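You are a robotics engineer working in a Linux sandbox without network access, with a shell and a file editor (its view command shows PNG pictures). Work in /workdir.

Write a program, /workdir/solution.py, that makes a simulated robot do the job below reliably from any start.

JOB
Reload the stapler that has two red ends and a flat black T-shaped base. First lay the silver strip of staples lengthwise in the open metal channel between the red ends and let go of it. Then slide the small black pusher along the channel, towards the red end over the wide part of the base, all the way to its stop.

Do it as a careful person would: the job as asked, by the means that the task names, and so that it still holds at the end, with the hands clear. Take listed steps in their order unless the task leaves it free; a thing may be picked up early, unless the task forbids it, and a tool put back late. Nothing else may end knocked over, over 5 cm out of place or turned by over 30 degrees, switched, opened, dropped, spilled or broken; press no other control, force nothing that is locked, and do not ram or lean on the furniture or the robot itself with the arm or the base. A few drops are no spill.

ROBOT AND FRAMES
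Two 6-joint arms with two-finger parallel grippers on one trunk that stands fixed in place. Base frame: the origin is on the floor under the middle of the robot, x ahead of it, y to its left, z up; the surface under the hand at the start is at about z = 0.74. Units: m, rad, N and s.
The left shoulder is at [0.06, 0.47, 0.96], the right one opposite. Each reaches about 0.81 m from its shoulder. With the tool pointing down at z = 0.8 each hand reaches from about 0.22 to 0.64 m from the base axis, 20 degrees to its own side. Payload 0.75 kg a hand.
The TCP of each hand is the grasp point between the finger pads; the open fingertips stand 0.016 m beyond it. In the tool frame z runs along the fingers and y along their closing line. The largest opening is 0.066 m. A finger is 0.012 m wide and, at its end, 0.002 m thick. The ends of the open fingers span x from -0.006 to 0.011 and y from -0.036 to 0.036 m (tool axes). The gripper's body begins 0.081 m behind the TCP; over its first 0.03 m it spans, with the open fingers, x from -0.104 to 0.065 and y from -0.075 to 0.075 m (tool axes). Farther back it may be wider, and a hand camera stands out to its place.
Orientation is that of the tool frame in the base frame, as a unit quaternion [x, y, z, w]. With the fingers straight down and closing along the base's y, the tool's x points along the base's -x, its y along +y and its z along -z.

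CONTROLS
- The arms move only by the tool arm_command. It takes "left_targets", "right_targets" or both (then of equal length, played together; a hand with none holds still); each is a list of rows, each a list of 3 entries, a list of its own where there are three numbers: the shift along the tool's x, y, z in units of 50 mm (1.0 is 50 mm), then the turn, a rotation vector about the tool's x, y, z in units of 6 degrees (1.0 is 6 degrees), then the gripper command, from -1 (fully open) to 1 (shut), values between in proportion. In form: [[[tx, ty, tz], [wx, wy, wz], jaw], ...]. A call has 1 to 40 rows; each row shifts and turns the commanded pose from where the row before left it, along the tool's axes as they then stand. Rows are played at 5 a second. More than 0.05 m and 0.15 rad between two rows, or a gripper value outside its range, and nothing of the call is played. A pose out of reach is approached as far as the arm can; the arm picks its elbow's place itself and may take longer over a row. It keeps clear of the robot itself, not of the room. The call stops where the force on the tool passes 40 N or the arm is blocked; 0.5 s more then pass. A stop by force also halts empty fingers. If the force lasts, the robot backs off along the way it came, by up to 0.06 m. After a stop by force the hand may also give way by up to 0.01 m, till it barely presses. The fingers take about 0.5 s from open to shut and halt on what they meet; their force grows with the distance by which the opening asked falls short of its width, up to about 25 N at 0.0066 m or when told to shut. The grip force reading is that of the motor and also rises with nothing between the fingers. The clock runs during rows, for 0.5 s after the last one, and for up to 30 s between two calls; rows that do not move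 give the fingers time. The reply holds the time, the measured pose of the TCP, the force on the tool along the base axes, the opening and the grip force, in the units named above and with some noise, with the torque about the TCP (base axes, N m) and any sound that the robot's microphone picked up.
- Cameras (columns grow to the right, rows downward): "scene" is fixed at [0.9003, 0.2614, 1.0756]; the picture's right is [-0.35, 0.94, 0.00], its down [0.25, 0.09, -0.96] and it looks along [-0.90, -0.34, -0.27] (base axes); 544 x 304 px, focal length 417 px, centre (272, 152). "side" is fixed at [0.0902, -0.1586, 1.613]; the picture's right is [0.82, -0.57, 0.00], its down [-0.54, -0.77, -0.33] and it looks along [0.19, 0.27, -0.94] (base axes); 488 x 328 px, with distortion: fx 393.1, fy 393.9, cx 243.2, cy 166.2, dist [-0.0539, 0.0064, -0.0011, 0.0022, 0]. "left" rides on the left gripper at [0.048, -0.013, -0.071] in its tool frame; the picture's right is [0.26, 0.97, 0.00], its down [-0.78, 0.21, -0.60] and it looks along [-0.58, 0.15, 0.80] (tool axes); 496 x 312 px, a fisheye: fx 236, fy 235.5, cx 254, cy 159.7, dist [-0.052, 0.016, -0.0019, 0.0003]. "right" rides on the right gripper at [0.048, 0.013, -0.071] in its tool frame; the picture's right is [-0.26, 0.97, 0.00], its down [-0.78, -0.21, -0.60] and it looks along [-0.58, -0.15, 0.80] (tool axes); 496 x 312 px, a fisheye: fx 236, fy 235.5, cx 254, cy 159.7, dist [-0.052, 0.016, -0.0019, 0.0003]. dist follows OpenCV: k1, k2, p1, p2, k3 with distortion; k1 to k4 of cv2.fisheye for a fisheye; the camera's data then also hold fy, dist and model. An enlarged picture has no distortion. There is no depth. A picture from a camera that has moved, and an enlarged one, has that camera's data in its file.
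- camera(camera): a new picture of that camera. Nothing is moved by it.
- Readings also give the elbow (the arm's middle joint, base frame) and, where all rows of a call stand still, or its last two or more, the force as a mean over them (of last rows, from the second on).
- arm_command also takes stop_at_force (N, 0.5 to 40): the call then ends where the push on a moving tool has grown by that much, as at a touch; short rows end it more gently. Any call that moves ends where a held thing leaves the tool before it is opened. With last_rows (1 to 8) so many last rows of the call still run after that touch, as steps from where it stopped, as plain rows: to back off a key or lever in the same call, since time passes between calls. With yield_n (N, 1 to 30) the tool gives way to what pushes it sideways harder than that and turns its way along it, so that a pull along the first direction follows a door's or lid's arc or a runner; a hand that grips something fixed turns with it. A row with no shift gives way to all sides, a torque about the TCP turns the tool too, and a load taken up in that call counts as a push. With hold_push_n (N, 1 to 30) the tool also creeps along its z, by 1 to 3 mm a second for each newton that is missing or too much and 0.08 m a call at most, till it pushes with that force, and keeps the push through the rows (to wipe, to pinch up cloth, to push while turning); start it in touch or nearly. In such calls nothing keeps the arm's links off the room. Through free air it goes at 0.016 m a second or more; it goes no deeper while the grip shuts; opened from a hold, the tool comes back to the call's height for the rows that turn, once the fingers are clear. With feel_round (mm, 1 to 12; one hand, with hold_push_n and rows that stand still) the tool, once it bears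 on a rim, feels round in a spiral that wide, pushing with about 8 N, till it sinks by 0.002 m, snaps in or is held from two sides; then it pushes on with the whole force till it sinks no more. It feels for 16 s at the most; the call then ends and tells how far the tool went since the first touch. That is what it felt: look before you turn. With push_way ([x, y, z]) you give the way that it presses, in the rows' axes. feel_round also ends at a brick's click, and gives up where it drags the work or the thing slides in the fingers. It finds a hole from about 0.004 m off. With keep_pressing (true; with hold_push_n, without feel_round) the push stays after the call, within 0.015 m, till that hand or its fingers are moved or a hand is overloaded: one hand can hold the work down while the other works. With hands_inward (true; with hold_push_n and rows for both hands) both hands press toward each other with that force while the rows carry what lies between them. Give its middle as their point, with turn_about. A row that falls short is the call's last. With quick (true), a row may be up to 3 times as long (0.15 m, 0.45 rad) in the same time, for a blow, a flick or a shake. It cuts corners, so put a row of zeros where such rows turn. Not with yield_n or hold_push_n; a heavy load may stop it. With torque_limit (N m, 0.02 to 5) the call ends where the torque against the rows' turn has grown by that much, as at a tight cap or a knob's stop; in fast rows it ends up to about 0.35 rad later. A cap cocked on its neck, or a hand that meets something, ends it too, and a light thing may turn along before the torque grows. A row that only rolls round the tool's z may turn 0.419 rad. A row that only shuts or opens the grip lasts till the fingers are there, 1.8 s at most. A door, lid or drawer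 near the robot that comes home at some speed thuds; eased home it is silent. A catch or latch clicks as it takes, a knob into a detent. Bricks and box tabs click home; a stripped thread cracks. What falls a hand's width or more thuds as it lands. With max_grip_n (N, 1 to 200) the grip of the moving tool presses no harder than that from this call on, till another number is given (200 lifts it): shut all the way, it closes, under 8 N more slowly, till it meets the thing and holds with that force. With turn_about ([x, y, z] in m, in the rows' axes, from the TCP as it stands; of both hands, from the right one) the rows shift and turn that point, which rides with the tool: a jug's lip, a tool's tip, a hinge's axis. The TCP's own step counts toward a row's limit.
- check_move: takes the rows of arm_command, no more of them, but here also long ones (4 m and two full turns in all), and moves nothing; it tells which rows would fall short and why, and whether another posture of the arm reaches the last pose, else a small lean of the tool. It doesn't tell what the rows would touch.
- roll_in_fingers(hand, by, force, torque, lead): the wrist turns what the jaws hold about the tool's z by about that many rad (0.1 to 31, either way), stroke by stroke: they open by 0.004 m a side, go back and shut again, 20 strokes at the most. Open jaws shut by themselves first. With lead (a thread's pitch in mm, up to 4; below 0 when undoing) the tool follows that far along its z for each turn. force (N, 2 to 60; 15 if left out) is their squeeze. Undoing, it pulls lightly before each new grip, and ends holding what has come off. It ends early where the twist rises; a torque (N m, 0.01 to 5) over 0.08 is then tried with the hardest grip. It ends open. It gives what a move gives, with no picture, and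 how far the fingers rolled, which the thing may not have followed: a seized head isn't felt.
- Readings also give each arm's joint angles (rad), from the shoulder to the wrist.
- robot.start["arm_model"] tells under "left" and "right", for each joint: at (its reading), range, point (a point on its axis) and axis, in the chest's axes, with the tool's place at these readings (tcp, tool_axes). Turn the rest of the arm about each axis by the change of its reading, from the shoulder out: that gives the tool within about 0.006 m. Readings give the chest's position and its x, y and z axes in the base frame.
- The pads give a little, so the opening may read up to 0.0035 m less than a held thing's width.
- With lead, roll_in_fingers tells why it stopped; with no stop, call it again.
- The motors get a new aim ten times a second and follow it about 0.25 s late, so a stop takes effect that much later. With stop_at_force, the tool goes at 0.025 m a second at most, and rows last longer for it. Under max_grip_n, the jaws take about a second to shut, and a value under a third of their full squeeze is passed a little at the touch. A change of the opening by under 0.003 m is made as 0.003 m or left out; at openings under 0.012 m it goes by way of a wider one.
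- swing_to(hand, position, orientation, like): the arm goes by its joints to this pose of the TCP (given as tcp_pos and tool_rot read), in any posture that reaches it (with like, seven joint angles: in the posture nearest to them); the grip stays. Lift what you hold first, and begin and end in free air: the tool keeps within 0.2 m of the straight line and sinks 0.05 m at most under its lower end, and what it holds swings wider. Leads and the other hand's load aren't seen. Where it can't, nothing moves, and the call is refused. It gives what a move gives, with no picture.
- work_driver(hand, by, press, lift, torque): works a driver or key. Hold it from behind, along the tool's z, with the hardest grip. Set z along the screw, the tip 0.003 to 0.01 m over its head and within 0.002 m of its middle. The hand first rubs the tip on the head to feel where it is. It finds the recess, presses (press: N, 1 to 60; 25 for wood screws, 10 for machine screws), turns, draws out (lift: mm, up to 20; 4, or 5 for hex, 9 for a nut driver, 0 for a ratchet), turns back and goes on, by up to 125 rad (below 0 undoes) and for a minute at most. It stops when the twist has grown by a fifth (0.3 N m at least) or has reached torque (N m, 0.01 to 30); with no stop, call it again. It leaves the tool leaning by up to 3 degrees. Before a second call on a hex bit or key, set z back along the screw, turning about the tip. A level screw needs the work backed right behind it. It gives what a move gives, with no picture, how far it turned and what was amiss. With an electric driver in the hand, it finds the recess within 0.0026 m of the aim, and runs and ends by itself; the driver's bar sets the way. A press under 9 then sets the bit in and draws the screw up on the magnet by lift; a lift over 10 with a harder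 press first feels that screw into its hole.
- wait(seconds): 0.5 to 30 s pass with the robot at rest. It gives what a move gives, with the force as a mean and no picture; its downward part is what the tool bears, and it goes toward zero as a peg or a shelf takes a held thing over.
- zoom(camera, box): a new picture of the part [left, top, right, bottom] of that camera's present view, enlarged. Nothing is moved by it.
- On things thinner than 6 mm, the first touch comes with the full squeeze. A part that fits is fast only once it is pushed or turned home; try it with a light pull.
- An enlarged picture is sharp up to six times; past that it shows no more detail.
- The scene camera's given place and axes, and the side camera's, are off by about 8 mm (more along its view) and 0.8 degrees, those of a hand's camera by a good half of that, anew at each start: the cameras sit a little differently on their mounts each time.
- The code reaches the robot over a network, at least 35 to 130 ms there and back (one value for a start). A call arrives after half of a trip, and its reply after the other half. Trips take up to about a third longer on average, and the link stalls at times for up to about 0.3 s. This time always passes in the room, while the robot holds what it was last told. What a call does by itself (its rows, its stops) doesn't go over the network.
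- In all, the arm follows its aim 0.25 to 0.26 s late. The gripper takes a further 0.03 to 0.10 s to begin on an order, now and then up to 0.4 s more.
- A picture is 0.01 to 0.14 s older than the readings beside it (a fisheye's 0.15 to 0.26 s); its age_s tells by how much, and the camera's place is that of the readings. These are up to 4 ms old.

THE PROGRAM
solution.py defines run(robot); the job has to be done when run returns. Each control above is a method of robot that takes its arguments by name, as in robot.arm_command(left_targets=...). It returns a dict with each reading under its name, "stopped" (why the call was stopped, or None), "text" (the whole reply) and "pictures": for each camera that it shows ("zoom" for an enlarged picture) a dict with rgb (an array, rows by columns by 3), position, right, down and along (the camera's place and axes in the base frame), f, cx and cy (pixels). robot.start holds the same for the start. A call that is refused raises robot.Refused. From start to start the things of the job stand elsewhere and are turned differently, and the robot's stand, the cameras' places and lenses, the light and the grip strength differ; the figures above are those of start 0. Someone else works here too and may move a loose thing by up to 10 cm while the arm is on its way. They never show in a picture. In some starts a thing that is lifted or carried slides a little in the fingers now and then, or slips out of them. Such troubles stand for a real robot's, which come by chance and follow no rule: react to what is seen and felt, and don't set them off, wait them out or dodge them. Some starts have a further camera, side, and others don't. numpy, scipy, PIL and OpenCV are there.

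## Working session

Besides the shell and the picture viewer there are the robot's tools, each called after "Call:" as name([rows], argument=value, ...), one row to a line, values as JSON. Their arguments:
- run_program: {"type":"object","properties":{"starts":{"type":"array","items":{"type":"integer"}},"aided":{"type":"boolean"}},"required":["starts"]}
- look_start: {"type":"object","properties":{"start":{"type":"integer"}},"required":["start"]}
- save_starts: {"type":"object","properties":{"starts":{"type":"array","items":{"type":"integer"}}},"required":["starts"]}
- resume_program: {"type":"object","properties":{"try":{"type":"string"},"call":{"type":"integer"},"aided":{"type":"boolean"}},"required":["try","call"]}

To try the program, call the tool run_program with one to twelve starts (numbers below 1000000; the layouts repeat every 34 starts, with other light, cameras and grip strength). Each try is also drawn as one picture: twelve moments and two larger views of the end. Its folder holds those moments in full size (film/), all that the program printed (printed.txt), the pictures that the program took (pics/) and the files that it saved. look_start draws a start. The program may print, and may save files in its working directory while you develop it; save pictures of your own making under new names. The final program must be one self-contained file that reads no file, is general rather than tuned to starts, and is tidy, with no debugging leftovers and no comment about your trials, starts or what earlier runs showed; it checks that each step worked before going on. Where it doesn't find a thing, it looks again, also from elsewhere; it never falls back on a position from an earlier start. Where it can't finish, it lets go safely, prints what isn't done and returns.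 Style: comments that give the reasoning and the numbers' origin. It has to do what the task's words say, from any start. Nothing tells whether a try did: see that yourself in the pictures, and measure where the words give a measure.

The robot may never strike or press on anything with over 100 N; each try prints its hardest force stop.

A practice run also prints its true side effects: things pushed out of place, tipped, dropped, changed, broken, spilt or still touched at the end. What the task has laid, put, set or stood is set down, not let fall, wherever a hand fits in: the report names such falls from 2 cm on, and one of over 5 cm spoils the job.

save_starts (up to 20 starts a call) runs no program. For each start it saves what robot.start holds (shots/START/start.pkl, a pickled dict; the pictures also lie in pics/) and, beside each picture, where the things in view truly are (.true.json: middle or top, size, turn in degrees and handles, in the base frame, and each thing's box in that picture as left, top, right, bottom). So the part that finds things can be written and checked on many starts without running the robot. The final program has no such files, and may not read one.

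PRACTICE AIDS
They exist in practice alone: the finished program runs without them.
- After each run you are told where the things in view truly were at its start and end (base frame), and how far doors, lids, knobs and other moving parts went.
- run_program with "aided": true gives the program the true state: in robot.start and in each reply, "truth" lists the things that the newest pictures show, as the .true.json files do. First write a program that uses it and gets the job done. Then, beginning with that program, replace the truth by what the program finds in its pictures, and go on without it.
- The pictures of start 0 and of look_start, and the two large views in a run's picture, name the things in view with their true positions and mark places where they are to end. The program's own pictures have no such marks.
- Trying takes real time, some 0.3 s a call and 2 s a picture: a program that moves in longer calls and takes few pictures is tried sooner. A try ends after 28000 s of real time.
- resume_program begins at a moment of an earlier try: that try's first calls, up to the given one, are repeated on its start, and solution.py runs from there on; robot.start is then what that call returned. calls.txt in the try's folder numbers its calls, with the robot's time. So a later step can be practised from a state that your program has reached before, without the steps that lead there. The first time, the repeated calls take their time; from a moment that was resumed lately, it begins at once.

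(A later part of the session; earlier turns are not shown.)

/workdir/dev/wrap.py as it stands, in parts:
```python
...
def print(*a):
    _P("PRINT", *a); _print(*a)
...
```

Call:
run_program(starts=[19,21,22,23,25,26,27,28,29,30,31,33], aided=true)

```text
start 19: the program ran to its end; ended at 114 s after 65 calls; force stops 0; side effects: none; picture: runs/011_start19/film.png
truly, at the start (base frame, m): staple strip middle [0.341, 0.176, 0.744], turned -8.0 degrees; booklet stapler staple channel top [0.39, -0.08, 0.776], turned 180.0 degrees; booklet stapler staple pusher middle [0.39, -0.15, 0.793], slid to 0.0 (shut 0.0, open 0.046); booklet stapler arm middle [0.39, -0.01, 0.785], turned to -0.0 degrees (shut 0.0, open 5.0); booklet stapler middle [0.39, -0.05, 0.765], turned 180.0 degrees; rubber stamp middle [0.49, -0.34, 0.753], turned -84.0 degrees; rubber stamp middle [0.55, -0.27, 0.753], turned -90.0 degrees; ink cube middle [0.59, 0.12, 0.755], turned -100.0 degrees; card blank middle [0.51, 0.26, 0.741], turned -91.0 degrees; gift tag middle [0.683, -0.19, 0.741], turned -85.0 degrees; open ink pad middle [0.67, -0.32, 0.747], turned -90.0 degrees; gift tag middle [0.683, -0.1, 0.741], turned -94.0 degrees; envelope middle [0.51, -0.49, 0.741], turned -88.0 degrees
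truly, at the end (base frame, m): staple strip middle [0.391, -0.048, 0.78], turned -179.0 degrees; booklet stapler staple channel top [0.39, -0.08, 0.776], turned 180.0 degrees; booklet stapler staple pusher middle [0.39, -0.104, 0.793], slid to 0.0459 (shut 0.0, open 0.046); rubber stamp middle [0.49, -0.34, 0.753], turned -84.0 degrees; card blank middle [0.51, 0.42, 0.741], turned -88.0 degrees; envelope middle [0.51, -0.49, 0.741], turned -88.0 degrees; card scrap middle [0.52, 0.59, 0.741], turned -80.0 degrees; card blank middle [0.51, 0.26, 0.741], turned -91.0 degrees; rubber stamp middle [0.55, -0.27, 0.753], turned -90.0 degrees; card scrap middle [0.51, 0.67, 0.742], turned -65.0 degrees; powdered card middle [0.52, -0.67, 0.741], turned -92.0 degrees; card scrap middle [0.52, 0.68, 0.741], turned -110.0 degrees; die press die lid middle [0.65, 0.626, 0.8], turned to -0.7 degrees (shut 0.0, open 115.0); die press cutting plate middle [0.65, 0.63, 0.791], slid to 0.0 (shut 0.0, open 0.28); open ink pad middle [0.67, -0.32, 0.747], turned -90.0 degrees; card scrap middle [0.69, -0.45, 0.741], turned -105.0 degrees
truly, parts that move: booklet stapler staple pusher slides from 0 (shut) to 46 (open) mm: 0 at the start, 0 to 46 on the way, 45.9 at the end; booklet stapler arm turns from 0 (shut) to 5 (open) degrees: -0 at the start, -0 to -0 on the way, -0 at the end; die press die lid turns from 0 (shut) to 115 (open) degrees: -0.7 at the start, -0.7 to -0.7 on the way, -0.7 at the end; die press cutting plate slides from 0 (shut) to 280 (open) mm: 0 at the start, 0 to 0 on the way, 0 at the end; stamp platform lid turns from 0 (shut) to 168 (open) degrees: -0.8 at the start, -0.8 to -0.8 on the way, -0.8 at the end
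Done: the strip lies in the channel and the pusher is at its stop.

start 21: the program ran to its end; ended at 114 s after 68 calls; force stops 0; side effects: none; picture: runs/011_start21/film.png
truly, at the start (base frame, m): staple strip middle [0.233, 0.187, 0.744], turned -64.0 degrees; booklet stapler staple channel top [0.34, -0.08, 0.776], turned 180.0 degrees; booklet stapler staple pusher middle [0.34, -0.15, 0.793], slid to 0.0 (shut 0.0, open 0.046); booklet stapler arm middle [0.34, -0.01, 0.785], turned to -0.0 degrees (shut 0.0, open 5.0); booklet stapler middle [0.34, -0.05, 0.765], turned 180.0 degrees; ink cube middle [0.54, 0.12, 0.755], turned -100.0 degrees; card blank middle [0.46, 0.26, 0.741], turned -91.0 degrees; rubber stamp middle [0.5, -0.27, 0.753], turned -90.0 degrees; rubber stamp middle [0.44, -0.34, 0.753], turned -84.0 degrees; gift tag middle [0.633, -0.1, 0.741], turned -94.0 degrees; stamp platform lid middle [0.702, 0.09, 0.762], turned to -0.8 degrees (shut 0.0, open 168.0); gift tag middle [0.633, -0.19, 0.741], turned -85.0 degrees; card blank middle [0.62, 0.3, 0.741], turned -91.0 degrees; stamp platform middle [0.71, 0.09, 0.753], turned -90.0 degrees
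truly, at the end (base frame, m): staple strip middle [0.341, -0.048, 0.78], turned 0.0 degrees; booklet stapler staple channel top [0.34, -0.08, 0.776], turned 180.0 degrees; booklet stapler staple pusher middle [0.34, -0.104, 0.793], slid to 0.046 (shut 0.0, open 0.046); rubber stamp middle [0.44, -0.34, 0.753], turned -84.0 degrees; card blank middle [0.46, 0.42, 0.741], turned -88.0 degrees; envelope middle [0.46, -0.49, 0.741], turned -88.0 degrees; card scrap middle [0.47, 0.59, 0.741], turned -80.0 degrees; rubber stamp middle [0.5, -0.27, 0.753], turned -90.0 degrees; card blank middle [0.46, 0.26, 0.741], turned -91.0 degrees; card scrap middle [0.46, 0.67, 0.742], turned -65.0 degrees; powdered card middle [0.47, -0.67, 0.741], turned -92.0 degrees; card scrap middle [0.47, 0.68, 0.741], turned -110.0 degrees; die press die lid middle [0.6, 0.626, 0.8], turned to -0.7 degrees (shut 0.0, open 115.0); die press cutting plate middle [0.6, 0.63, 0.791], slid to 0.0 (shut 0.0, open 0.28); card scrap middle [0.64, -0.45, 0.741], turned -105.0 degrees; open ink pad middle [0.62, -0.32, 0.747], turned -90.0 degrees
truly, parts that move: booklet stapler staple pusher slides from 0 (shut) to 46 (open) mm: 0 at the start, 0 to 46 on the way, 46 at the end; booklet stapler arm turns from 0 (shut) to 5 (open) degrees: -0 at the start, -0 to -0 on the way, -0 at the end; stamp platform lid turns from 0 (shut) to 168 (open) degrees: -0.8 at the start, -0.8 to -0.8 on the way, -0.8 at the end; die press die lid turns from 0 (shut) to 115 (open) degrees: -0.7 at the start, -0.7 to -0.7 on the way, -0.7 at the end; die press cutting plate slides from 0 (shut) to 280 (open) mm: 0 at the start, 0 to 0 on the way, 0 at the end
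Done: the strip lies in the channel and the pusher is at its stop.

start 22: the program ran to its end; ended at 150 s after 90 calls; force stops 0; side effects: none; picture: runs/011_start22/film.png
truly, at the start (base frame, m): staple strip middle [0.282, 0.279, 0.744], turned 177.0 degrees; booklet stapler staple channel top [0.34, -0.08, 0.776], turned 180.0 degrees; booklet stapler staple pusher middle [0.34, -0.15, 0.793], slid to 0.0 (shut 0.0, open 0.046); booklet stapler arm middle [0.34, -0.01, 0.785], turned to -0.0 degrees (shut 0.0, open 5.0); booklet stapler middle [0.34, -0.05, 0.765], turned 180.0 degrees; card blank middle [0.46, 0.26, 0.741], turned -91.0 degrees; ink cube middle [0.54, 0.12, 0.755], turned -100.0 degrees; card blank middle [0.46, 0.42, 0.741], turned -88.0 degrees; rubber stamp middle [0.5, -0.27, 0.753], turned -90.0 degrees; rubber stamp middle [0.44, -0.34, 0.753], turned -84.0 degrees; card blank middle [0.62, 0.3, 0.741], turned -91.0 degrees
truly, at the end (base frame, m): staple strip middle [0.34, -0.048, 0.78], turned 0.0 degrees; booklet stapler staple channel top [0.34, -0.08, 0.776], turned 180.0 degrees; booklet stapler staple pusher middle [0.34, -0.104, 0.793], slid to 0.0458 (shut 0.0, open 0.046); envelope middle [0.46, -0.49, 0.741], turned -88.0 degrees; rubber stamp middle [0.44, -0.34, 0.753], turned -84.0 degrees; card blank middle [0.46, 0.42, 0.741], turned -88.0 degrees; card scrap middle [0.47, 0.59, 0.741], turned -80.0 degrees; card blank middle [0.46, 0.26, 0.741], turned -91.0 degrees; rubber stamp middle [0.5, -0.27, 0.753], turned -90.0 degrees; powdered card middle [0.47, -0.67, 0.741], turned -92.0 degrees; card scrap middle [0.46, 0.67, 0.742], turned -65.0 degrees; card scrap middle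 [0.47, 0.68, 0.741], turned -110.0 degrees; die press die lid middle [0.6, 0.626, 0.8], turned to -0.7 degrees (shut 0.0, open 115.0); die press cutting plate middle [0.6, 0.63, 0.791], slid to 0.0 (shut 0.0, open 0.28); card scrap middle [0.64, -0.45, 0.741], turned -105.0 degrees; open ink pad middle [0.62, -0.32, 0.747], turned -90.0 degrees
truly, parts that move: booklet stapler staple pusher slides from 0 (shut) to 46 (open) mm: 0 at the start, 0 to 45.8 on the way, 45.8 at the end; booklet stapler arm turns from 0 (shut) to 5 (open) degrees: -0 at the start, -0 to -0 on the way, -0 at the end; die press die lid turns from 0 (shut) to 115 (open) degrees: -0.7 at the start, -0.7 to -0.7 on the way, -0.7 at the end; die press cutting plate slides from 0 (shut) to 280 (open) mm: 0 at the start, 0 to 0 on the way, 0 at the end; die press crank turns from 0 (shut) to 360 (open) degrees: 0 at the start, 0 to 0 on the way, 0 at the end; stamp platform lid turns from 0 (shut) to 168 (open) degrees: -0.8 at the start, -0.8 to -0.8 on the way, -0.8 at the end
Setback: the strip is not where it was
Done: the strip lies in the channel and the pusher is at its stop.

start 23: the program ran to its end; ended at 120 s after 76 calls; force stops 0; side effects: none; picture: runs/011_start23/film.png
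truly, at the start (base frame, m): staple strip middle [0.33, 0.273, 0.744], turned 99.0 degrees; booklet stapler staple channel top [0.34, -0.08, 0.776], turned 180.0 degrees; booklet stapler staple pusher middle [0.34, -0.15, 0.793], slid to 0.0 (shut 0.0, open 0.046); booklet stapler arm middle [0.34, -0.01, 0.785], turned to -0.0 degrees (shut 0.0, open 5.0); booklet stapler middle [0.34, -0.05, 0.765], turned 180.0 degrees; rubber stamp middle [0.5, -0.27, 0.753], turned -90.0 degrees; rubber stamp middle [0.44, -0.34, 0.753], turned -84.0 degrees; card blank middle [0.46, 0.26, 0.741], turned -91.0 degrees; ink cube middle [0.54, 0.12, 0.755], turned -100.0 degrees; gift tag middle [0.633, -0.1, 0.741], turned -94.0 degrees; gift tag middle [0.633, -0.19, 0.741], turned -85.0 degrees; open ink pad middle [0.62, -0.32, 0.747], turned -90.0 degrees; card blank middle [0.46, 0.42, 0.741], turned -88.0 degrees
truly, at the end (base frame, m): staple strip middle [0.343, -0.048, 0.78], turned 180.0 degrees; booklet stapler staple channel top [0.34, -0.08, 0.776], turned 180.0 degrees; booklet stapler staple pusher middle [0.34, -0.104, 0.793], slid to 0.046 (shut 0.0, open 0.046); rubber stamp middle [0.44, -0.34, 0.753], turned -84.0 degrees; card blank middle [0.46, 0.42, 0.741], turned -88.0 degrees; envelope middle [0.46, -0.49, 0.741], turned -88.0 degrees; card scrap middle [0.47, 0.59, 0.741], turned -80.0 degrees; rubber stamp middle [0.5, -0.27, 0.753], turned -90.0 degrees; card blank middle [0.46, 0.26, 0.741], turned -91.0 degrees; card scrap middle [0.46, 0.67, 0.742], turned -65.0 degrees; powdered card middle [0.47, -0.67, 0.741], turned -92.0 degrees; card scrap middle [0.47, 0.68, 0.741], turned -110.0 degrees; die press die lid middle [0.6, 0.626,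 0.8], turned to -0.7 degrees (shut 0.0, open 115.0); die press cutting plate middle [0.6, 0.63, 0.791], slid to 0.0 (shut 0.0, open 0.28); card scrap middle [0.64, -0.45, 0.741], turned -105.0 degrees; open ink pad middle [0.62, -0.32, 0.747], turned -90.0 degrees
truly, parts that move: booklet stapler staple pusher slides from 0 (shut) to 46 (open) mm: 0 at the start, 0 to 46 on the way, 46 at the end; booklet stapler arm turns from 0 (shut) to 5 (open) degrees: -0 at the start, -0 to -0 on the way, -0 at the end; die press die lid turns from 0 (shut) to 115 (open) degrees: -0.7 at the start, -0.7 to -0.7 on the way, -0.7 at the end; die press cutting plate slides from 0 (shut) to 280 (open) mm: 0 at the start, 0 to 0 on the way, 0 at the end; die press crank turns from 0 (shut) to 360 (open) degrees: 0 at the start, 0 to 0 on the way, 0 at the end; stamp platform lid turns from 0 (shut) to 168 (open) degrees: -0.8 at the start, -0.8 to -0.8 on the way, -0.8 at the end
Setback: the strip is not where it was
Done: the strip lies in the channel and the pusher is at its stop.

start 25: the program ran to its end; ended at 97 s after 60 calls; force stops 0; side effects: none; picture: runs/011_start25/film.png
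truly, at the start (base frame, m): staple strip middle [0.251, 0.153, 0.744], turned -15.0 degrees; booklet stapler staple channel top [0.34, -0.13, 0.776], turned -180.0 degrees; booklet stapler staple pusher middle [0.34, -0.2, 0.793], slid to 0.0 (shut 0.0, open 0.046); booklet stapler arm middle [0.34, -0.06, 0.785], turned to -0.0 degrees (shut 0.0, open 5.0); rubber stamp middle [0.44, -0.39, 0.753], turned -84.0 degrees; rubber stamp middle [0.5, -0.32, 0.753], turned -90.0 degrees; booklet stapler middle [0.34, -0.1, 0.765], turned -180.0 degrees; ink cube middle [0.54, 0.07, 0.755], turned -100.0 degrees; open ink pad middle [0.62, -0.37, 0.747], turned -90.0 degrees; envelope middle [0.46, -0.54, 0.741], turned -88.0 degrees; card blank middle [0.46, 0.21, 0.741], turned -91.0 degrees; gift tag middle [0.633, -0.24, 0.741], turned -85.0 degrees; card scrap middle [0.64, -0.5, 0.741], turned -105.0 degrees; gift tag middle [0.633, -0.15, 0.741], turned -94.0 degrees; stamp platform lid middle [0.702, 0.04, 0.762], turned to -0.8 degrees (shut 0.0, open 168.0); card blank middle [0.62, 0.25, 0.741], turned -91.0 degrees
truly, at the end (base frame, m): staple strip middle [0.341, -0.098, 0.78], turned 0.0 degrees; booklet stapler staple channel top [0.34, -0.13, 0.776], turned -180.0 degrees; booklet stapler staple pusher middle [0.34, -0.154, 0.793], slid to 0.046 (shut 0.0, open 0.046); rubber stamp middle [0.44, -0.39, 0.753], turned -84.0 degrees; card blank middle [0.46, 0.37, 0.741], turned -88.0 degrees; envelope middle [0.46, -0.54, 0.741], turned -88.0 degrees; card scrap middle [0.47, 0.54, 0.741], turned -80.0 degrees; rubber stamp middle [0.5, -0.32, 0.753], turned -90.0 degrees; card scrap middle [0.46, 0.62, 0.742], turned -65.0 degrees; card scrap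 middle [0.47, 0.63, 0.741], turned -110.0 degrees; die press die lid middle [0.6, 0.576, 0.8], turned to -0.7 degrees (shut 0.0, open 115.0); die press cutting plate middle [0.6, 0.58, 0.791], slid to 0.0 (shut 0.0, open 0.28); card blank middle [0.46, 0.21, 0.741], turned -91.0 degrees; open ink pad middle [0.62, -0.37, 0.747], turned -90.0 degrees; powdered card middle [0.47, -0.72, 0.741], turned -92.0 degrees; card scrap middle [0.64, -0.5, 0.741], turned -105.0 degrees
truly, parts that move: booklet stapler staple pusher slides from 0 (shut) to 46 (open) mm: 0 at the start, 0 to 46 on the way, 46 at the end; booklet stapler arm turns from 0 (shut) to 5 (open) degrees: -0 at the start, -0 to -0 on the way, -0 at the end; stamp platform lid turns from 0 (shut) to 168 (open) degrees: -0.8 at the start, -0.8 to -0.8 on the way, -0.8 at the end; die press die lid turns from 0 (shut) to 115 (open) degrees: -0.7 at the start, -0.7 to -0.7 on the way, -0.7 at the end; die press cutting plate slides from 0 (shut) to 280 (open) mm: 0 at the start, 0 to 0 on the way, 0 at the end
Done: the strip lies in the channel and the pusher is at its stop.

start 26: the program ran to its end; ended at 140 s after 93 calls; force stops 0; side effects: none; picture: runs/011_start26/film.png
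truly, at the start (base frame, m): staple strip middle [0.283, 0.321, 0.744], turned 88.0 degrees; booklet stapler staple channel top [0.34, -0.08, 0.776], turned 180.0 degrees; booklet stapler staple pusher middle [0.34, -0.15, 0.793], slid to 0.0 (shut 0.0, open 0.046); card blank middle [0.46, 0.26, 0.741], turned -91.0 degrees; booklet stapler arm middle [0.34, -0.01, 0.785], turned to -0.0 degrees (shut 0.0, open 5.0); ink cube middle [0.54, 0.12, 0.755], turned -100.0 degrees; booklet stapler middle [0.34, -0.05, 0.765], turned 180.0 degrees; card blank middle [0.46, 0.42, 0.741], turned -88.0 degrees; card blank middle [0.62, 0.3, 0.741], turned -91.0 degrees; rubber stamp middle [0.5, -0.27, 0.753], turned -90.0 degrees; rubber stamp middle [0.44, -0.34, 0.753], turned -84.0 degrees; stamp platform lid middle [0.702, 0.09, 0.762], turned to -0.8 degrees (shut 0.0, open 168.0); stamp platform middle [0.71, 0.09, 0.753], turned -90.0 degrees; gift tag middle [0.633, -0.1, 0.741], turned -94.0 degrees; gift tag middle [0.633, -0.19, 0.741], turned -85.0 degrees
truly, at the end (base frame, m): staple strip middle [0.338, -0.044, 0.78], turned 180.0 degrees; booklet stapler staple channel top [0.338, -0.076, 0.776], turned 180.0 degrees; booklet stapler staple pusher middle [0.338, -0.1, 0.793], slid to 0.046 (shut 0.0, open 0.046); envelope middle [0.46, -0.49, 0.741], turned -88.0 degrees; rubber stamp middle [0.44, -0.34, 0.753], turned -84.0 degrees; card blank middle [0.46, 0.42, 0.741], turned -88.0 degrees; card scrap middle [0.47, 0.59, 0.741], turned -80.0 degrees; card blank middle [0.46, 0.26, 0.741], turned -91.0 degrees; rubber stamp middle [0.5, -0.27, 0.753], turned -90.0 degrees; powdered card middle [0.47, -0.67, 0.741], turned -92.0 degrees; card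 scrap middle [0.46, 0.67, 0.742], turned -65.0 degrees; card scrap middle [0.47, 0.68, 0.741], turned -110.0 degrees; die press die lid middle [0.6, 0.626, 0.8], turned to -0.7 degrees (shut 0.0, open 115.0); die press cutting plate middle [0.6, 0.63, 0.791], slid to 0.0 (shut 0.0, open 0.28); card scrap middle [0.64, -0.45, 0.741], turned -105.0 degrees; open ink pad middle [0.62, -0.32, 0.747], turned -90.0 degrees
truly, parts that move: booklet stapler staple pusher slides from 0 (shut) to 46 (open) mm: 0 at the start, 0 to 46 on the way, 46 at the end; booklet stapler arm turns from 0 (shut) to 5 (open) degrees: -0 at the start, -0 to -0 on the way, -0 at the end; stamp platform lid turns from 0 (shut) to 168 (open) degrees: -0.8 at the start, -0.8 to -0.8 on the way, -0.8 at the end; die press die lid turns from 0 (shut) to 115 (open) degrees: -0.7 at the start, -0.7 to -0.7 on the way, -0.7 at the end; die press cutting plate slides from 0 (shut) to 280 (open) mm: 0 at the start, 0 to 0 on the way, 0 at the end; die press crank turns from 0 (shut) to 360 (open) degrees: 0 at the start, 0 to 0 on the way, 0 at the end
Setback: the strip is not where it was
Setback: the strip does not show in the fingers
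Done: the strip lies in the channel and the pusher is at its stop.

start 27: the program ran to its end; ended at 124 s after 89 calls; force stops 0; side effects: none; picture: runs/011_start27/film.png
truly, at the start (base frame, m): staple strip middle [0.308, 0.325, 0.744], turned -56.0 degrees; booklet stapler staple channel top [0.34, -0.03, 0.776], turned -180.0 degrees; booklet stapler staple pusher middle [0.34, -0.1, 0.793], slid to 0.0 (shut 0.0, open 0.046); booklet stapler arm middle [0.34, 0.04, 0.785], turned to -0.0 degrees (shut 0.0, open 5.0); booklet stapler middle [0.34, 0.0, 0.765], turned -180.0 degrees; rubber stamp middle [0.5, -0.22, 0.753], turned -90.0 degrees; rubber stamp middle [0.44, -0.29, 0.753], turned -84.0 degrees; card blank middle [0.46, 0.31, 0.741], turned -91.0 degrees; ink cube middle [0.54, 0.17, 0.755], turned -100.0 degrees; gift tag middle [0.633, -0.14, 0.741], turned -85.0 degrees; gift tag middle [0.633, -0.05, 0.741], turned -94.0 degrees; open ink pad middle [0.62, -0.27, 0.747], turned -90.0 degrees; envelope middle [0.46, -0.44, 0.741], turned -88.0 degrees; card blank middle [0.46, 0.47, 0.741], turned -88.0 degrees
truly, at the end (base frame, m): staple strip middle [0.341, 0.002, 0.78], turned 0.0 degrees; booklet stapler staple channel top [0.34, -0.03, 0.776], turned 180.0 degrees; booklet stapler staple pusher middle [0.34, -0.054, 0.793], slid to 0.0459 (shut 0.0, open 0.046); envelope middle [0.46, -0.44, 0.741], turned -88.0 degrees; card blank middle [0.46, 0.47, 0.741], turned -88.0 degrees; rubber stamp middle [0.44, -0.29, 0.753], turned -84.0 degrees; card blank middle [0.46, 0.31, 0.741], turned -91.0 degrees; powdered card middle [0.47, -0.62, 0.741], turned -92.0 degrees; card scrap middle [0.47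, 0.64, 0.741], turned -80.0 degrees; rubber stamp middle [0.5, -0.22, 0.753], turned -90.0 degrees; card scrap middle [0.46, 0.72, 0.742], turned -65.0 degrees; card blank middle [0.62, 0.35, 0.741], turned -91.0 degrees; card scrap middle [0.47, 0.73, 0.741], turned -110.0 degrees; card scrap middle [0.64, -0.4, 0.741], turned -105.0 degrees; die press die lid middle [0.6, 0.676, 0.8], turned to -0.7 degrees (shut 0.0, open 115.0); die press cutting plate middle [0.6, 0.68, 0.791], slid to 0.0 (shut 0.0, open 0.28)
truly, parts that move: booklet stapler staple pusher slides from 0 (shut) to 46 (open) mm: 0 at the start, 0 to 45.9 on the way, 45.9 at the end; booklet stapler arm turns from 0 (shut) to 5 (open) degrees: -0 at the start, -0 to -0 on the way, -0 at the end; die press die lid turns from 0 (shut) to 115 (open) degrees: -0.7 at the start, -0.7 to -0.7 on the way, -0.7 at the end; die press cutting plate slides from 0 (shut) to 280 (open) mm: 0 at the start, 0 to 0 on the way, 0 at the end; stamp platform lid turns from 0 (shut) to 168 (open) degrees: -0.8 at the start, -0.8 to -0.8 on the way, -0.8 at the end
Setback: the strip is not where it was
Done: the strip lies in the channel and the pusher is at its stop.

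start 28: the program ran to its end; ended at 129 s after 82 calls; force stops 0; side effects: none; picture: runs/011_start28/film.png
truly, at the start (base frame, m): staple strip middle [0.319, 0.222, 0.744], turned -41.0 degrees; booklet stapler staple channel top [0.34, -0.08, 0.776], turned 180.0 degrees; booklet stapler staple pusher middle [0.34, -0.15, 0.793], slid to 0.0 (shut 0.0, open 0.046); booklet stapler arm middle [0.34, -0.01, 0.785], turned to -0.0 degrees (shut 0.0, open 5.0); card blank middle [0.46, 0.26, 0.741], turned -91.0 degrees; ink cube middle [0.54, 0.12, 0.755], turned -100.0 degrees; booklet stapler middle [0.34, -0.05, 0.765], turned 180.0 degrees; rubber stamp middle [0.44, -0.34, 0.753], turned -84.0 degrees; rubber stamp middle [0.5, -0.27, 0.753], turned -90.0 degrees; card blank middle [0.46, 0.42, 0.741], turned -88.0 degrees; card blank middle [0.62, 0.3, 0.741], turned -91.0 degrees; stamp platform lid middle [0.702, 0.09, 0.762], turned to -0.8 degrees (shut 0.0, open 168.0); stamp platform middle [0.71, 0.09, 0.753], turned -90.0 degrees; open ink pad middle [0.62, -0.32, 0.747], turned -90.0 degrees; envelope middle [0.46, -0.49, 0.741], turned -88.0 degrees; gift tag middle [0.633, -0.19, 0.741], turned -85.0 degrees
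truly, at the end (base frame, m): staple strip middle [0.34, -0.048, 0.78], turned 0.0 degrees; booklet stapler staple channel top [0.34, -0.08, 0.776], turned 180.0 degrees; booklet stapler staple pusher middle [0.34, -0.104, 0.793], slid to 0.046 (shut 0.0, open 0.046); envelope middle [0.46, -0.49, 0.741], turned -88.0 degrees; card blank middle [0.46, 0.42, 0.741], turned -88.0 degrees; card scrap middle [0.47, 0.59, 0.741], turned -80.0 degrees; card blank middle [0.46, 0.26, 0.741], turned -91.0 degrees; rubber stamp middle [0.5, -0.27, 0.753], turned -90.0 degrees; card scrap middle [0.46, 0.67, 0.742], turned -65.0 degrees; powdered card middle [0.47, -0.67, 0.741], turned -92.0 degrees; card scrap middle [0.47, 0.68, 0.741], turned -110.0 degrees; die press die lid middle [0.6, 0.626, 0.8], turned to -0.7 degrees (shut 0.0, open 115.0); die press cutting plate middle [0.6, 0.63, 0.791], slid to 0.0 (shut 0.0, open 0.28); card scrap middle [0.64, -0.45, 0.741], turned -105.0 degrees; open ink pad middle [0.62, -0.32, 0.747], turned -90.0 degrees; card blank middle [0.62, 0.3, 0.741], turned -91.0 degrees
truly, parts that move: booklet stapler staple pusher slides from 0 (shut) to 46 (open) mm: 0 at the start, 0 to 46 on the way, 46 at the end; booklet stapler arm turns from 0 (shut) to 5 (open) degrees: -0 at the start, -0 to -0 on the way, -0 at the end; stamp platform lid turns from 0 (shut) to 168 (open) degrees: -0.8 at the start, -0.8 to -0.8 on the way, -0.8 at the end; die press die lid turns from 0 (shut) to 115 (open) degrees: -0.7 at the start, -0.7 to -0.7 on the way, -0.7 at the end; die press cutting plate slides from 0 (shut) to 280 (open) mm: 0 at the start, 0 to 0 on the way, 0 at the end
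Setback: the strip is not where it was
Done: the strip lies in the channel and the pusher is at its stop.

start 29: the program ran to its end; ended at 133 s after 82 calls; force stops 0; side effects: none; picture: runs/011_start29/film.png
truly, at the start (base frame, m): staple strip middle [0.287, 0.176, 0.744], turned 179.0 degrees; booklet stapler staple channel top [0.34, -0.08, 0.776], turned -180.0 degrees; booklet stapler staple pusher middle [0.34, -0.15, 0.793], slid to 0.0 (shut 0.0, open 0.046); rubber stamp middle [0.5, -0.27, 0.753], turned -90.0 degrees; rubber stamp middle [0.44, -0.34, 0.753], turned -84.0 degrees; booklet stapler arm middle [0.34, -0.01, 0.785], turned to -0.0 degrees (shut 0.0, open 5.0); booklet stapler middle [0.34, -0.05, 0.765], turned -180.0 degrees; open ink pad middle [0.62, -0.32, 0.747], turned -90.0 degrees; gift tag middle [0.633, -0.19, 0.741], turned -85.0 degrees; envelope middle [0.46, -0.49, 0.741], turned -88.0 degrees; gift tag middle [0.633, -0.1, 0.741], turned -94.0 degrees; card blank middle [0.46, 0.26, 0.741], turned -91.0 degrees; ink cube middle [0.54, 0.12, 0.755], turned -100.0 degrees; card scrap middle [0.64, -0.45, 0.741], turned -105.0 degrees; eyelet press lever middle [0.821, -0.12, 0.941], turned to -0.0 degrees (shut 0.0, open 46.0)
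truly, at the end (base frame, m): staple strip middle [0.34, -0.048, 0.78], turned -179.0 degrees; booklet stapler staple channel top [0.343, -0.08, 0.776], turned -179.0 degrees; booklet stapler staple pusher middle [0.343, -0.104, 0.793], slid to 0.0459 (shut 0.0, open 0.046); card blank middle [0.46, 0.42, 0.741], turned -88.0 degrees; rubber stamp middle [0.44, -0.34, 0.753], turned -84.0 degrees; envelope middle [0.46, -0.49, 0.741], turned -88.0 degrees; card scrap middle [0.47, 0.59, 0.741], turned -80.0 degrees; card blank middle [0.46, 0.26, 0.741], turned -91.0 degrees; rubber stamp middle [0.5, -0.27, 0.753], turned -90.0 degrees; card scrap middle [0.46, 0.67, 0.742], turned -65.0 degrees; powdered card middle [0.47, -0.67, 0.741], turned -92.0 degrees; card scrap middle [0.47, 0.68, 0.741], turned -110.0 degrees; die press die lid middle [0.6, 0.626, 0.8], turned to -0.7 degrees (shut 0.0, open 115.0); die press cutting plate middle [0.6, 0.63, 0.791], slid to 0.0 (shut 0.0, open 0.28); card scrap middle [0.64, -0.45, 0.741], turned -105.0 degrees; open ink pad middle [0.62, -0.32, 0.747], turned -90.0 degrees
truly, parts that move: booklet stapler staple pusher slides from 0 (shut) to 46 (open) mm: 0 at the start, 0 to 45.9 on the way, 45.9 at the end; booklet stapler arm turns from 0 (shut) to 5 (open) degrees: -0 at the start, -0 to -0 on the way, -0 at the end; eyelet press lever turns from 0 (shut) to 46 (open) degrees: -0 at the start, -0 to -0 on the way, -0 at the end; die press die lid turns from 0 (shut) to 115 (open) degrees: -0.7 at the start, -0.7 to -0.7 on the way, -0.7 at the end; die press cutting plate slides from 0 (shut) to 280 (open) mm: 0 at the start, 0 to 0 on the way, 0 at the end; stamp platform lid turns from 0 (shut) to 168 (open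) degrees: -0.8 at the start, -0.8 to -0.8 on the way, -0.8 at the end
Setback: the strip is not where it was
Done: the strip lies in the channel and the pusher is at its stop.

start 30: the program ran to its end; ended at 114 s after 67 calls; force stops 0; side effects: none; picture: runs/011_start30/film.png
truly, at the start (base frame, m): staple strip middle [0.328, 0.194, 0.744], turned 25.0 degrees; booklet stapler staple channel top [0.34, -0.13, 0.776], turned 180.0 degrees; booklet stapler staple pusher middle [0.34, -0.2, 0.793], slid to 0.0 (shut 0.0, open 0.046); booklet stapler arm middle [0.34, -0.06, 0.785], turned to -0.0 degrees (shut 0.0, open 5.0); booklet stapler middle [0.34, -0.1, 0.765], turned 180.0 degrees; rubber stamp middle [0.44, -0.39, 0.753], turned -84.0 degrees; rubber stamp middle [0.5, -0.32, 0.753], turned -90.0 degrees; ink cube middle [0.54, 0.07, 0.755], turned -100.0 degrees; card blank middle [0.46, 0.21, 0.741], turned -91.0 degrees; envelope middle [0.46, -0.54, 0.741], turned -88.0 degrees; open ink pad middle [0.62, -0.37, 0.747], turned -90.0 degrees; gift tag middle [0.633, -0.24, 0.741], turned -85.0 degrees; stamp platform lid middle [0.702, 0.04, 0.762], turned to -0.8 degrees (shut 0.0, open 168.0); gift tag middle [0.633, -0.15, 0.741], turned -94.0 degrees; card blank middle [0.62, 0.25, 0.741], turned -91.0 degrees; card scrap middle [0.64, -0.5, 0.741], turned -105.0 degrees
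truly, at the end (base frame, m): staple strip middle [0.34, -0.098, 0.78], turned 180.0 degrees; booklet stapler staple channel top [0.34, -0.13, 0.776], turned 180.0 degrees; booklet stapler staple pusher middle [0.34, -0.154, 0.793], slid to 0.046 (shut 0.0, open 0.046); rubber stamp middle [0.44, -0.39, 0.753], turned -84.0 degrees; card blank middle [0.46, 0.37, 0.741], turned -88.0 degrees; envelope middle [0.46, -0.54, 0.741], turned -88.0 degrees; card scrap middle [0.47, 0.54, 0.741], turned -80.0 degrees; rubber stamp middle [0.5, -0.32, 0.753], turned -90.0 degrees; card scrap middle [0.46, 0.62, 0.742], turned -65.0 degrees; card scrap middle [0.47, 0.63, 0.741], turned -110.0 degrees; die press die lid middle [0.6, 0.576, 0.8], turned to -0.7 degrees (shut 0.0, open 115.0); die press cutting plate middle [0.6, 0.58, 0.791], slid to 0.0 (shut 0.0, open 0.28); card blank middle [0.46, 0.21, 0.741], turned -91.0 degrees; open ink pad middle [0.62, -0.37, 0.747], turned -90.0 degrees; powdered card middle [0.47, -0.72, 0.741], turned -92.0 degrees; card scrap middle [0.64, -0.5, 0.741], turned -105.0 degrees
truly, parts that move: booklet stapler staple pusher slides from 0 (shut) to 46 (open) mm: 0 at the start, 0 to 46 on the way, 46 at the end; booklet stapler arm turns from 0 (shut) to 5 (open) degrees: -0 at the start, -0 to -0 on the way, -0 at the end; stamp platform lid turns from 0 (shut) to 168 (open) degrees: -0.8 at the start, -0.8 to -0.8 on the way, -0.8 at the end; die press die lid turns from 0 (shut) to 115 (open) degrees: -0.7 at the start, -0.7 to -0.7 on the way, -0.7 at the end; die press cutting plate slides from 0 (shut) to 280 (open) mm: 0 at the start, 0 to 0 on the way, 0 at the end
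Done: the strip lies in the channel and the pusher is at its stop.

start 31: the program ran to its end; ended at 121 s after 74 calls; force stops 0; side effects: none; picture: runs/011_start31/film.png
truly, at the start (base frame, m): staple strip middle [0.297, 0.214, 0.744], turned 89.0 degrees; booklet stapler staple channel top [0.34, -0.08, 0.776], turned 180.0 degrees; booklet stapler staple pusher middle [0.34, -0.15, 0.793], slid to 0.0 (shut 0.0, open 0.046); booklet stapler arm middle [0.34, -0.01, 0.785], turned to -0.0 degrees (shut 0.0, open 5.0); booklet stapler middle [0.34, -0.05, 0.765], turned 180.0 degrees; ink cube middle [0.54, 0.12, 0.755], turned -100.0 degrees; rubber stamp middle [0.5, -0.27, 0.753], turned -90.0 degrees; rubber stamp middle [0.44, -0.34, 0.753], turned -84.0 degrees; card blank middle [0.46, 0.26, 0.741], turned -91.0 degrees; gift tag middle [0.633, -0.19, 0.741], turned -85.0 degrees; open ink pad middle [0.62, -0.32, 0.747], turned -90.0 degrees; gift tag middle [0.633, -0.1, 0.741], turned -94.0 degrees; envelope middle [0.46, -0.49, 0.741], turned -88.0 degrees; stamp platform lid middle [0.702, 0.09, 0.762], turned to -0.8 degrees (shut 0.0, open 168.0); card blank middle [0.62, 0.3, 0.741], turned -91.0 degrees; card blank middle [0.46, 0.42, 0.741], turned -88.0 degrees
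truly, at the end (base frame, m): staple strip middle [0.339, -0.047, 0.78], turned -180.0 degrees; booklet stapler staple channel top [0.342, -0.079, 0.776], turned -180.0 degrees; booklet stapler staple pusher middle [0.342, -0.103, 0.793], slid to 0.046 (shut 0.0, open 0.046); card blank middle [0.46, 0.42, 0.741], turned -88.0 degrees; envelope middle [0.46, -0.49, 0.741], turned -88.0 degrees; rubber stamp middle [0.44, -0.34, 0.753], turned -84.0 degrees; card scrap middle [0.47, 0.59, 0.741], turned -80.0 degrees; card blank middle [0.46, 0.26, 0.741], turned -91.0 degrees; rubber stamp middle [0.5, -0.27, 0.753], turned -90.0 degrees; powdered card middle [0.47, -0.67, 0.741], turned -92.0 degrees; card scrap middle [0.46, 0.67, 0.742], turned -65.0 degrees; card scrap middle [0.47, 0.68, 0.741], turned -110.0 degrees; die press die lid middle [0.6, 0.626, 0.8], turned to -0.7 degrees (shut 0.0, open 115.0); die press cutting plate middle [0.6, 0.63, 0.791], slid to 0.0 (shut 0.0, open 0.28); card scrap middle [0.64, -0.45, 0.741], turned -105.0 degrees; open ink pad middle [0.62, -0.32, 0.747], turned -90.0 degrees
truly, parts that move: booklet stapler staple pusher slides from 0 (shut) to 46 (open) mm: 0 at the start, 0 to 46 on the way, 46 at the end; booklet stapler arm turns from 0 (shut) to 5 (open) degrees: -0 at the start, -0 to -0 on the way, -0 at the end; stamp platform lid turns from 0 (shut) to 168 (open) degrees: -0.8 at the start, -0.8 to -0.8 on the way, -0.8 at the end; die press die lid turns from 0 (shut) to 115 (open) degrees: -0.7 at the start, -0.7 to -0.7 on the way, -0.7 at the end; die press cutting plate slides from 0 (shut) to 280 (open) mm: 0 at the start, 0 to 0 on the way, 0 at the end
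Done: the strip lies in the channel and the pusher is at its stop.

start 33: the program ran to its end; ended at 113 s after 73 calls; force stops 0; side effects: none; picture: runs/011_start33/film.png
truly, at the start (base frame, m): staple strip middle [0.317, 0.186, 0.744], turned -136.0 degrees; booklet stapler staple channel top [0.34, -0.08, 0.776], turned -180.0 degrees; booklet stapler staple pusher middle [0.34, -0.15, 0.793], slid to 0.0 (shut 0.0, open 0.046); rubber stamp middle [0.5, -0.27, 0.753], turned -90.0 degrees; rubber stamp middle [0.44, -0.34, 0.753], turned -84.0 degrees; booklet stapler arm middle [0.34, -0.01, 0.785], turned to -0.0 degrees (shut 0.0, open 5.0); card blank middle [0.46, 0.26, 0.741], turned -91.0 degrees; ink cube middle [0.54, 0.12, 0.755], turned -100.0 degrees; booklet stapler middle [0.34, -0.05, 0.765], turned -180.0 degrees; open ink pad middle [0.62, -0.32, 0.747], turned -90.0 degrees; gift tag middle [0.633, -0.19, 0.741], turned -85.0 degrees; envelope middle [0.46, -0.49, 0.741], turned -88.0 degrees; gift tag middle [0.633, -0.1, 0.741], turned -94.0 degrees; card blank middle [0.62, 0.3, 0.741], turned -91.0 degrees; card blank middle [0.46, 0.42, 0.741], turned -88.0 degrees; card scrap middle [0.64, -0.45, 0.741], turned -105.0 degrees
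truly, at the end (base frame, m): staple strip middle [0.34, -0.048, 0.78], turned 0.0 degrees; booklet stapler staple channel top [0.34, -0.08, 0.776], turned 180.0 degrees; booklet stapler staple pusher middle [0.34, -0.104, 0.793], slid to 0.046 (shut 0.0, open 0.046); rubber stamp middle [0.44, -0.34, 0.753], turned -84.0 degrees; envelope middle [0.46, -0.49, 0.741], turned -88.0 degrees; card blank middle [0.46, 0.42, 0.741], turned -88.0 degrees; card scrap middle [0.47, 0.59, 0.741], turned -80.0 degrees; card blank middle [0.46, 0.26, 0.741], turned -91.0 degrees; rubber stamp middle [0.5, -0.27, 0.753], turned -90.0 degrees; card scrap middle [0.46, 0.67, 0.742], turned -65.0 degrees; powdered card middle [0.47, -0.67, 0.741], turned -92.0 degrees; card scrap middle [0.47, 0.68, 0.741], turned -110.0 degrees; die press die lid middle [0.6, 0.626, 0.8], turned to -0.7 degrees (shut 0.0, open 115.0); die press cutting plate middle [0.6, 0.63, 0.791], slid to 0.0 (shut 0.0, open 0.28); card scrap middle [0.64, -0.45, 0.741], turned -105.0 degrees; open ink pad middle [0.62, -0.32, 0.747], turned -90.0 degrees
truly, parts that move: booklet stapler staple pusher slides from 0 (shut) to 46 (open) mm: 0 at the start, 0 to 46 on the way, 46 at the end; booklet stapler arm turns from 0 (shut) to 5 (open) degrees: -0 at the start, -0 to -0 on the way, -0 at the end; die press die lid turns from 0 (shut) to 115 (open) degrees: -0.7 at the start, -0.7 to -0.7 on the way, -0.7 at the end; die press cutting plate slides from 0 (shut) to 280 (open) mm: 0 at the start, 0 to 0 on the way, 0 at the end; stamp platform lid turns from 0 (shut) to 168 (open) degrees: -0.8 at the start, -0.8 to -0.8 on the way, -0.8 at the end
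Done: the strip lies in the channel and the pusher is at its stop.
```

```bash
cd /workdir && cat > dev/q.py <<'E'
# per-run digest: why each setback happened, bites, release heights
import sys,glob,re
for pre in sys.argv[1:]:
  for d in sorted(glob.glob(f'runs/{pre}*')):
    L=[re.sub(r'\[ ','[',re.sub(' +',' ',l.strip())) for l in open(d+'/out.txt')]
    out=[];moved=False;first=True;bites=[];lastfit='';rel=''
    for l in L:
        if l.startswith('>> approach'): moved=False
        if l.startswith('TRUTH staple'): moved=l[19:]
        if re.match(r'#\d+ fit\d',l): lastfit=' '.join(l.split()[:2])
        if 'Setback' in l: out.append(f'{l[15:60]} ({lastfit}; moved={moved})')
        m=re.search(r'see_stapler.*ends (\[\[.*\]\]) grasp \[(\S+) \S+ (\S+)',l)
        if m: bites.append(m[3]);rel=m[1]
    print(d[5:],'bites',*bites,'rel',rel,*out)
E
python3 dev/q.py 010_start{9,1,20} 011
```

```text
010_start9 bites -5. -5. -5. -5. rel [[30.8 0.2 46.2] [-69.2 0.1 45.7]]
010_start10 bites -4.4 -4.4 -4.4 -4.4 rel [[31.1 -1.1 47.9] [-68.9 -1.3 47.9]]
010_start11 bites -4.9 -4.8 -4.9 -4.9 -4.9 rel [[30.4 -0.3 47.3] [-69.6 0.1 47.1]] the strip is not where it was (#18 fit7; moved=[0.27, 0.317, 0.744] -57.0)
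010_start12 bites -4.6 -4.5 -4.8 -4.5 rel [[29.8 -0.2 45.6] [-70.2 0.3 46.2]]
010_start13 bites -3.5 -3.2 -3. -3. rel [[29.8 -0.1 45.7] [-70.2 -0.9 45.9]]
010_start16 bites -4.7 -4.7 -4.6 -4.6 rel [[29.7 0.2 47.1] [-70.3 0.1 47.1]] the strip is not where it was (#13 fit7; moved=[0.381, 0.326, 0.744] -26.0)
010_start17 bites -2.7 -2.4 -2.5 -0.7 0.6 0.8 rel [[28.8 1.2 42.4] [-71.2 1.4 42.1]] the strip does not show in the fingers (#26 fit12; moved=[0.313, 0.259, 0.777] -89.0)
010_start18 bites -4.9 -4.8 -4.8 -4.8 rel [[29.5 -0.2 47.6] [-70.5 0.1 47.5]]
010_start20 bites -4. -4. -3.9 -3.9 -3.9 -3.9 rel [[29.5 -0.8 46.4] [-70.5 -0.7 46.9]]
011_start19 bites -5.3 -5.3 -5.3 -5.3 rel [[29.3 -1.2 48.1] [-70.7 -1.4 48.1]]
011_start21 bites -4.8 -4.8 -4.8 -4.8 -4.8 rel [[29.6 -1.1 46.6] [-70.4 -0.8 47. ]]
011_start22 bites -6. -6. -4.7 -4.6 -4.6 -4.6 rel [[29.3 -0. 47.4] [-70.7 -0.6 47.9]] the strip is not where it was (#15 fit6; moved=[0.366, 0.252, 0.744] 173.0)
011_start23 bites -2. -1.8 -1.8 -1.8 rel [[28.5 -1.4 45.6] [-71.5 -1.7 46.1]] the strip is not where it was (#12 fit5; moved=[0.269, 0.302, 0.744] 98.0)
011_start25 bites -4.7 -4.7 -4.7 -4.7 rel [[29.6 -1.1 47. ] [-70.4 -1.3 47.2]]
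011_start26 bites -2.3 -2.4 -2.4 -2.4 rel [[30.9 0.6 45.4] [-69.1 0.7 45.5]] the strip is not where it was (#15 fit6; moved=[0.186, 0.321, 0.744] 89.0) the strip does not show in the fingers (#54 fit44; moved=[0.186, 0.321, 0.772] 89.0)
011_start27 bites -3.3 -3.3 -3.3 -3.3 rel [[30.7 -0.2 44.7] [-69.3 -0.6 44.6]] the strip is not where it was (#23 fit15; moved=[0.27, 0.24, 0.744] -55.0)
011_start28 bites -3.2 -3.2 -3.2 -3.2 rel [[30.2 -0.3 45.1] [-69.8 -0.6 44.7]] the strip is not where it was (#21 fit10; moved=[0.31, 0.296, 0.744] -44.0)
011_start29 bites -3.9 -3.9 -3.9 -3.9 rel [[29.9 -0.5 46.2] [-70.1 -0.5 46.1]] the strip is not where it was (#15 fit6; moved=[0.239, 0.22, 0.744] 179.0)
011_start30 bites -3.1 -3.1 -3.1 -3.1 -3.1 rel [[30.2 0.8 46.3] [-69.8 0.4 45.7]]
011_start31 bites -5. -5. -5. -5. rel [[30.2 -1. 46.1] [-69.8 -0.6 46.2]]
011_start33 bites -5.4 -5.4 -5.4 -5.4 -5.4 -5.4 rel [[30.8 0.8 47.7] [-69.2 0.2 46.7]]
```

```bash
cd /workdir && sed 's/  */ /g; s/\[ /[/g' runs/011_start26/out.txt | cut -c1-150 | sed -n '/Setback: the strip is not/,/see_stapler/p' | sed 's/ w 0.*//'
```

```text
PRINT Setback: the strip is not where it was
>> recover
#16 t=26.9 left move [0. 0. 122.9 0. 0. 0. ] miss [1.3 -0.9 -0.6]
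#19 fit7 fit_stapler [-2.3 -4.8 3.5 0.1 -0.3 -0.7] 
 find_stapler [337.3 -44.9 740. 0. 0. 90.1] cpu 0.5
>> find_strip
#21 fit8 fit_strip None 
#21 fit9 fit_strip None 
#22 fit10 fit_strip None 
#22 fit11 fit_strip None 
#23 fit12 fit_strip None 
#23 fit13 fit_strip None 
#24 fit14 fit_strip None 
#24 fit15 fit_strip None 
#26 fit16 fit_strip None 
#26 fit17 fit_strip None 
#26 fit18 fit_strip None 
#26 fit19 fit_strip None 
#27 fit20 fit_strip None 
#27 fit21 fit_strip None 
#28 fit22 fit_strip None 
#28 fit23 fit_strip None 
#29 fit24 fit_strip None 
#29 fit25 fit_strip None 
#30 t=35.1 left move [-16.5 -69.1 29.1 0.1 -15.8 1. ] miss [-0.2 2.5 0.1]
#32 fit26 fit_strip None 
#32 fit27 fit_strip None 
#33 fit28 fit_strip None 
#33 fit29 fit_strip None 
#34 fit30 fit_strip None 
#34 fit31 fit_strip None 
#35 fit32 fit_strip None 
#35 fit33 fit_strip None 
#36 fit34 fit_strip None 
#36 fit35 fit_strip None 
#37 t=41.1 left move [0.2 197.5 -0.1 -0.1 0.2 -0.2] miss [-1. -1.1 0.2]
#39 fit36 fit_strip [-5.1 -4.5 -6. 0.2 -1.1 -1. ] 
>> approach
 plan left 3.01 strip [187. 322.5 748. 0. 0. 179. ] grasp [-20. 0. -4.2 -0. -24. 0. ] target [-20. 0. 44. 0. 0. 180.] cpu 0.2
#40 t=45.4 left move [-62.1 -126.8 -56.4 0.4 24.2 -1.1] miss [1.8 -0.3 0.3]
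#41 fit37 fit_strip [-14.9 0.1 -3.5 -0.2 -0.8 -0.7] 
>> pick 
#42 t=49.2 left move [7.9 -3.2 -59.6 -0.5 -0.5 0.4] miss [1.6 -0.7 0.3]
#43 fit38 fit_strip [-1.3 -0.1 -0.1 0. -0.4 0.2] 
 see_strip tips [-19.9 0.9 46.4 0.1 -23.6 -0.1] skew [0.7 -0.1 3.3] cpu 0.1
#45 t=53.5 left move [-0. 0.8 -36. 0.1 0.6 0. ] miss [3. -2.2 0.2]
#46 t=54.8 left move [-3. 2.2 -0.2 0.5 0.4 0.2] miss [0.9 -1. 0.2]
#47 fit39 fit_strip [8. -0.7 0.6 0.2 -0.9 -0.2] 
 see_strip tips [-28.7 1.6 10. 0.2 -23.1 0. ] skew [0.8 -1. 3.5] cpu 0.1
#48 t=56.5 left move [-8.7 1.7 -0.1 0.2 0.9 -0.1] miss [-1.5 0.6 -0.5]
#49 fit40 fit_strip [4. 0.5 0.2 -0. 0.2 0.3] 
 see_strip tips [-22.5 -1. 9.1 -0.4 -24.4 -0.1] skew [0.8 -0.8 3.2] cpu 0.1
#50 t=58.4 left move [-2.5 -0.9 -13.2 -0.3 -0.4 0.2] miss [0.2 -0.4 0.6]
#51 fit41 fit_strip [0.4 -0.5 -0.1 0.1 0. -0.2] 
 see_strip tips [-20.6 0.8 -3.5 -0.2 -24.1 0.1] skew [0.9 -0.8 3.4] cpu 0.1
 TRUTH staple strip [0.186, 0.32, 0.744] 89.0
 TRUTH staple strip [0.186, 0.321, 0.772] 89.0
#53 t=62.5 left move [0. 0. 35. 0. 0. 0.] miss [-1.1 0.9 -1.7]
#54 fit42 fit_strip None 
#54 fit43 fit_strip None 
#54 fit44 fit_strip None 
PRINT Setback: the strip does not show in the fingers
>> recover
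#56 fit45 fit_stapler [-2.3 -4.7 3.5 0.1 -0.3 -0.6] 
 find_stapler [337.3 -44.9 740. 0. 0. 90.1] cpu 0.6
>> place left 
 TRUTH staple strip [0.27, 0.111, 0.778] -179.0
#57 t=69.9 left move [63.3 -191.3 8.1 -0. -0.6 90.8] miss [0.9 2.3 -1. ]
 TRUTH staple strip [0.269, 0.113, 0.813] -180.0
#58 t=71.8 left move [0. 0. 37.2 0. 0. 0. ] miss [-0.6 1.7 -2.4]
 TRUTH staple strip [0.339, -0.061, 0.811] -180.0
#59 t=75.8 left move [68.1 -176.9 2.2 -0.9 0.1 0.1] miss [1.9 3.2 -3.4]
#61 fit46 fit_strip [-4.1 -0.3 -5.1 -0.2 13.9 -0.1] 
#60 fit47 fit_stapler [-4.3 -5.1 2. -1.2 -1.1 -0.5] 
 see_stapler tips [9.6 1.6 77. ] skew [-0.2 0.5 3.9] ends [[43.6 2. 79.3] [-53.7 1.7 56.2]] grasp [-16.4 0.2 -2.3 -0.1 -38. 0.1] cpu 0.5
```

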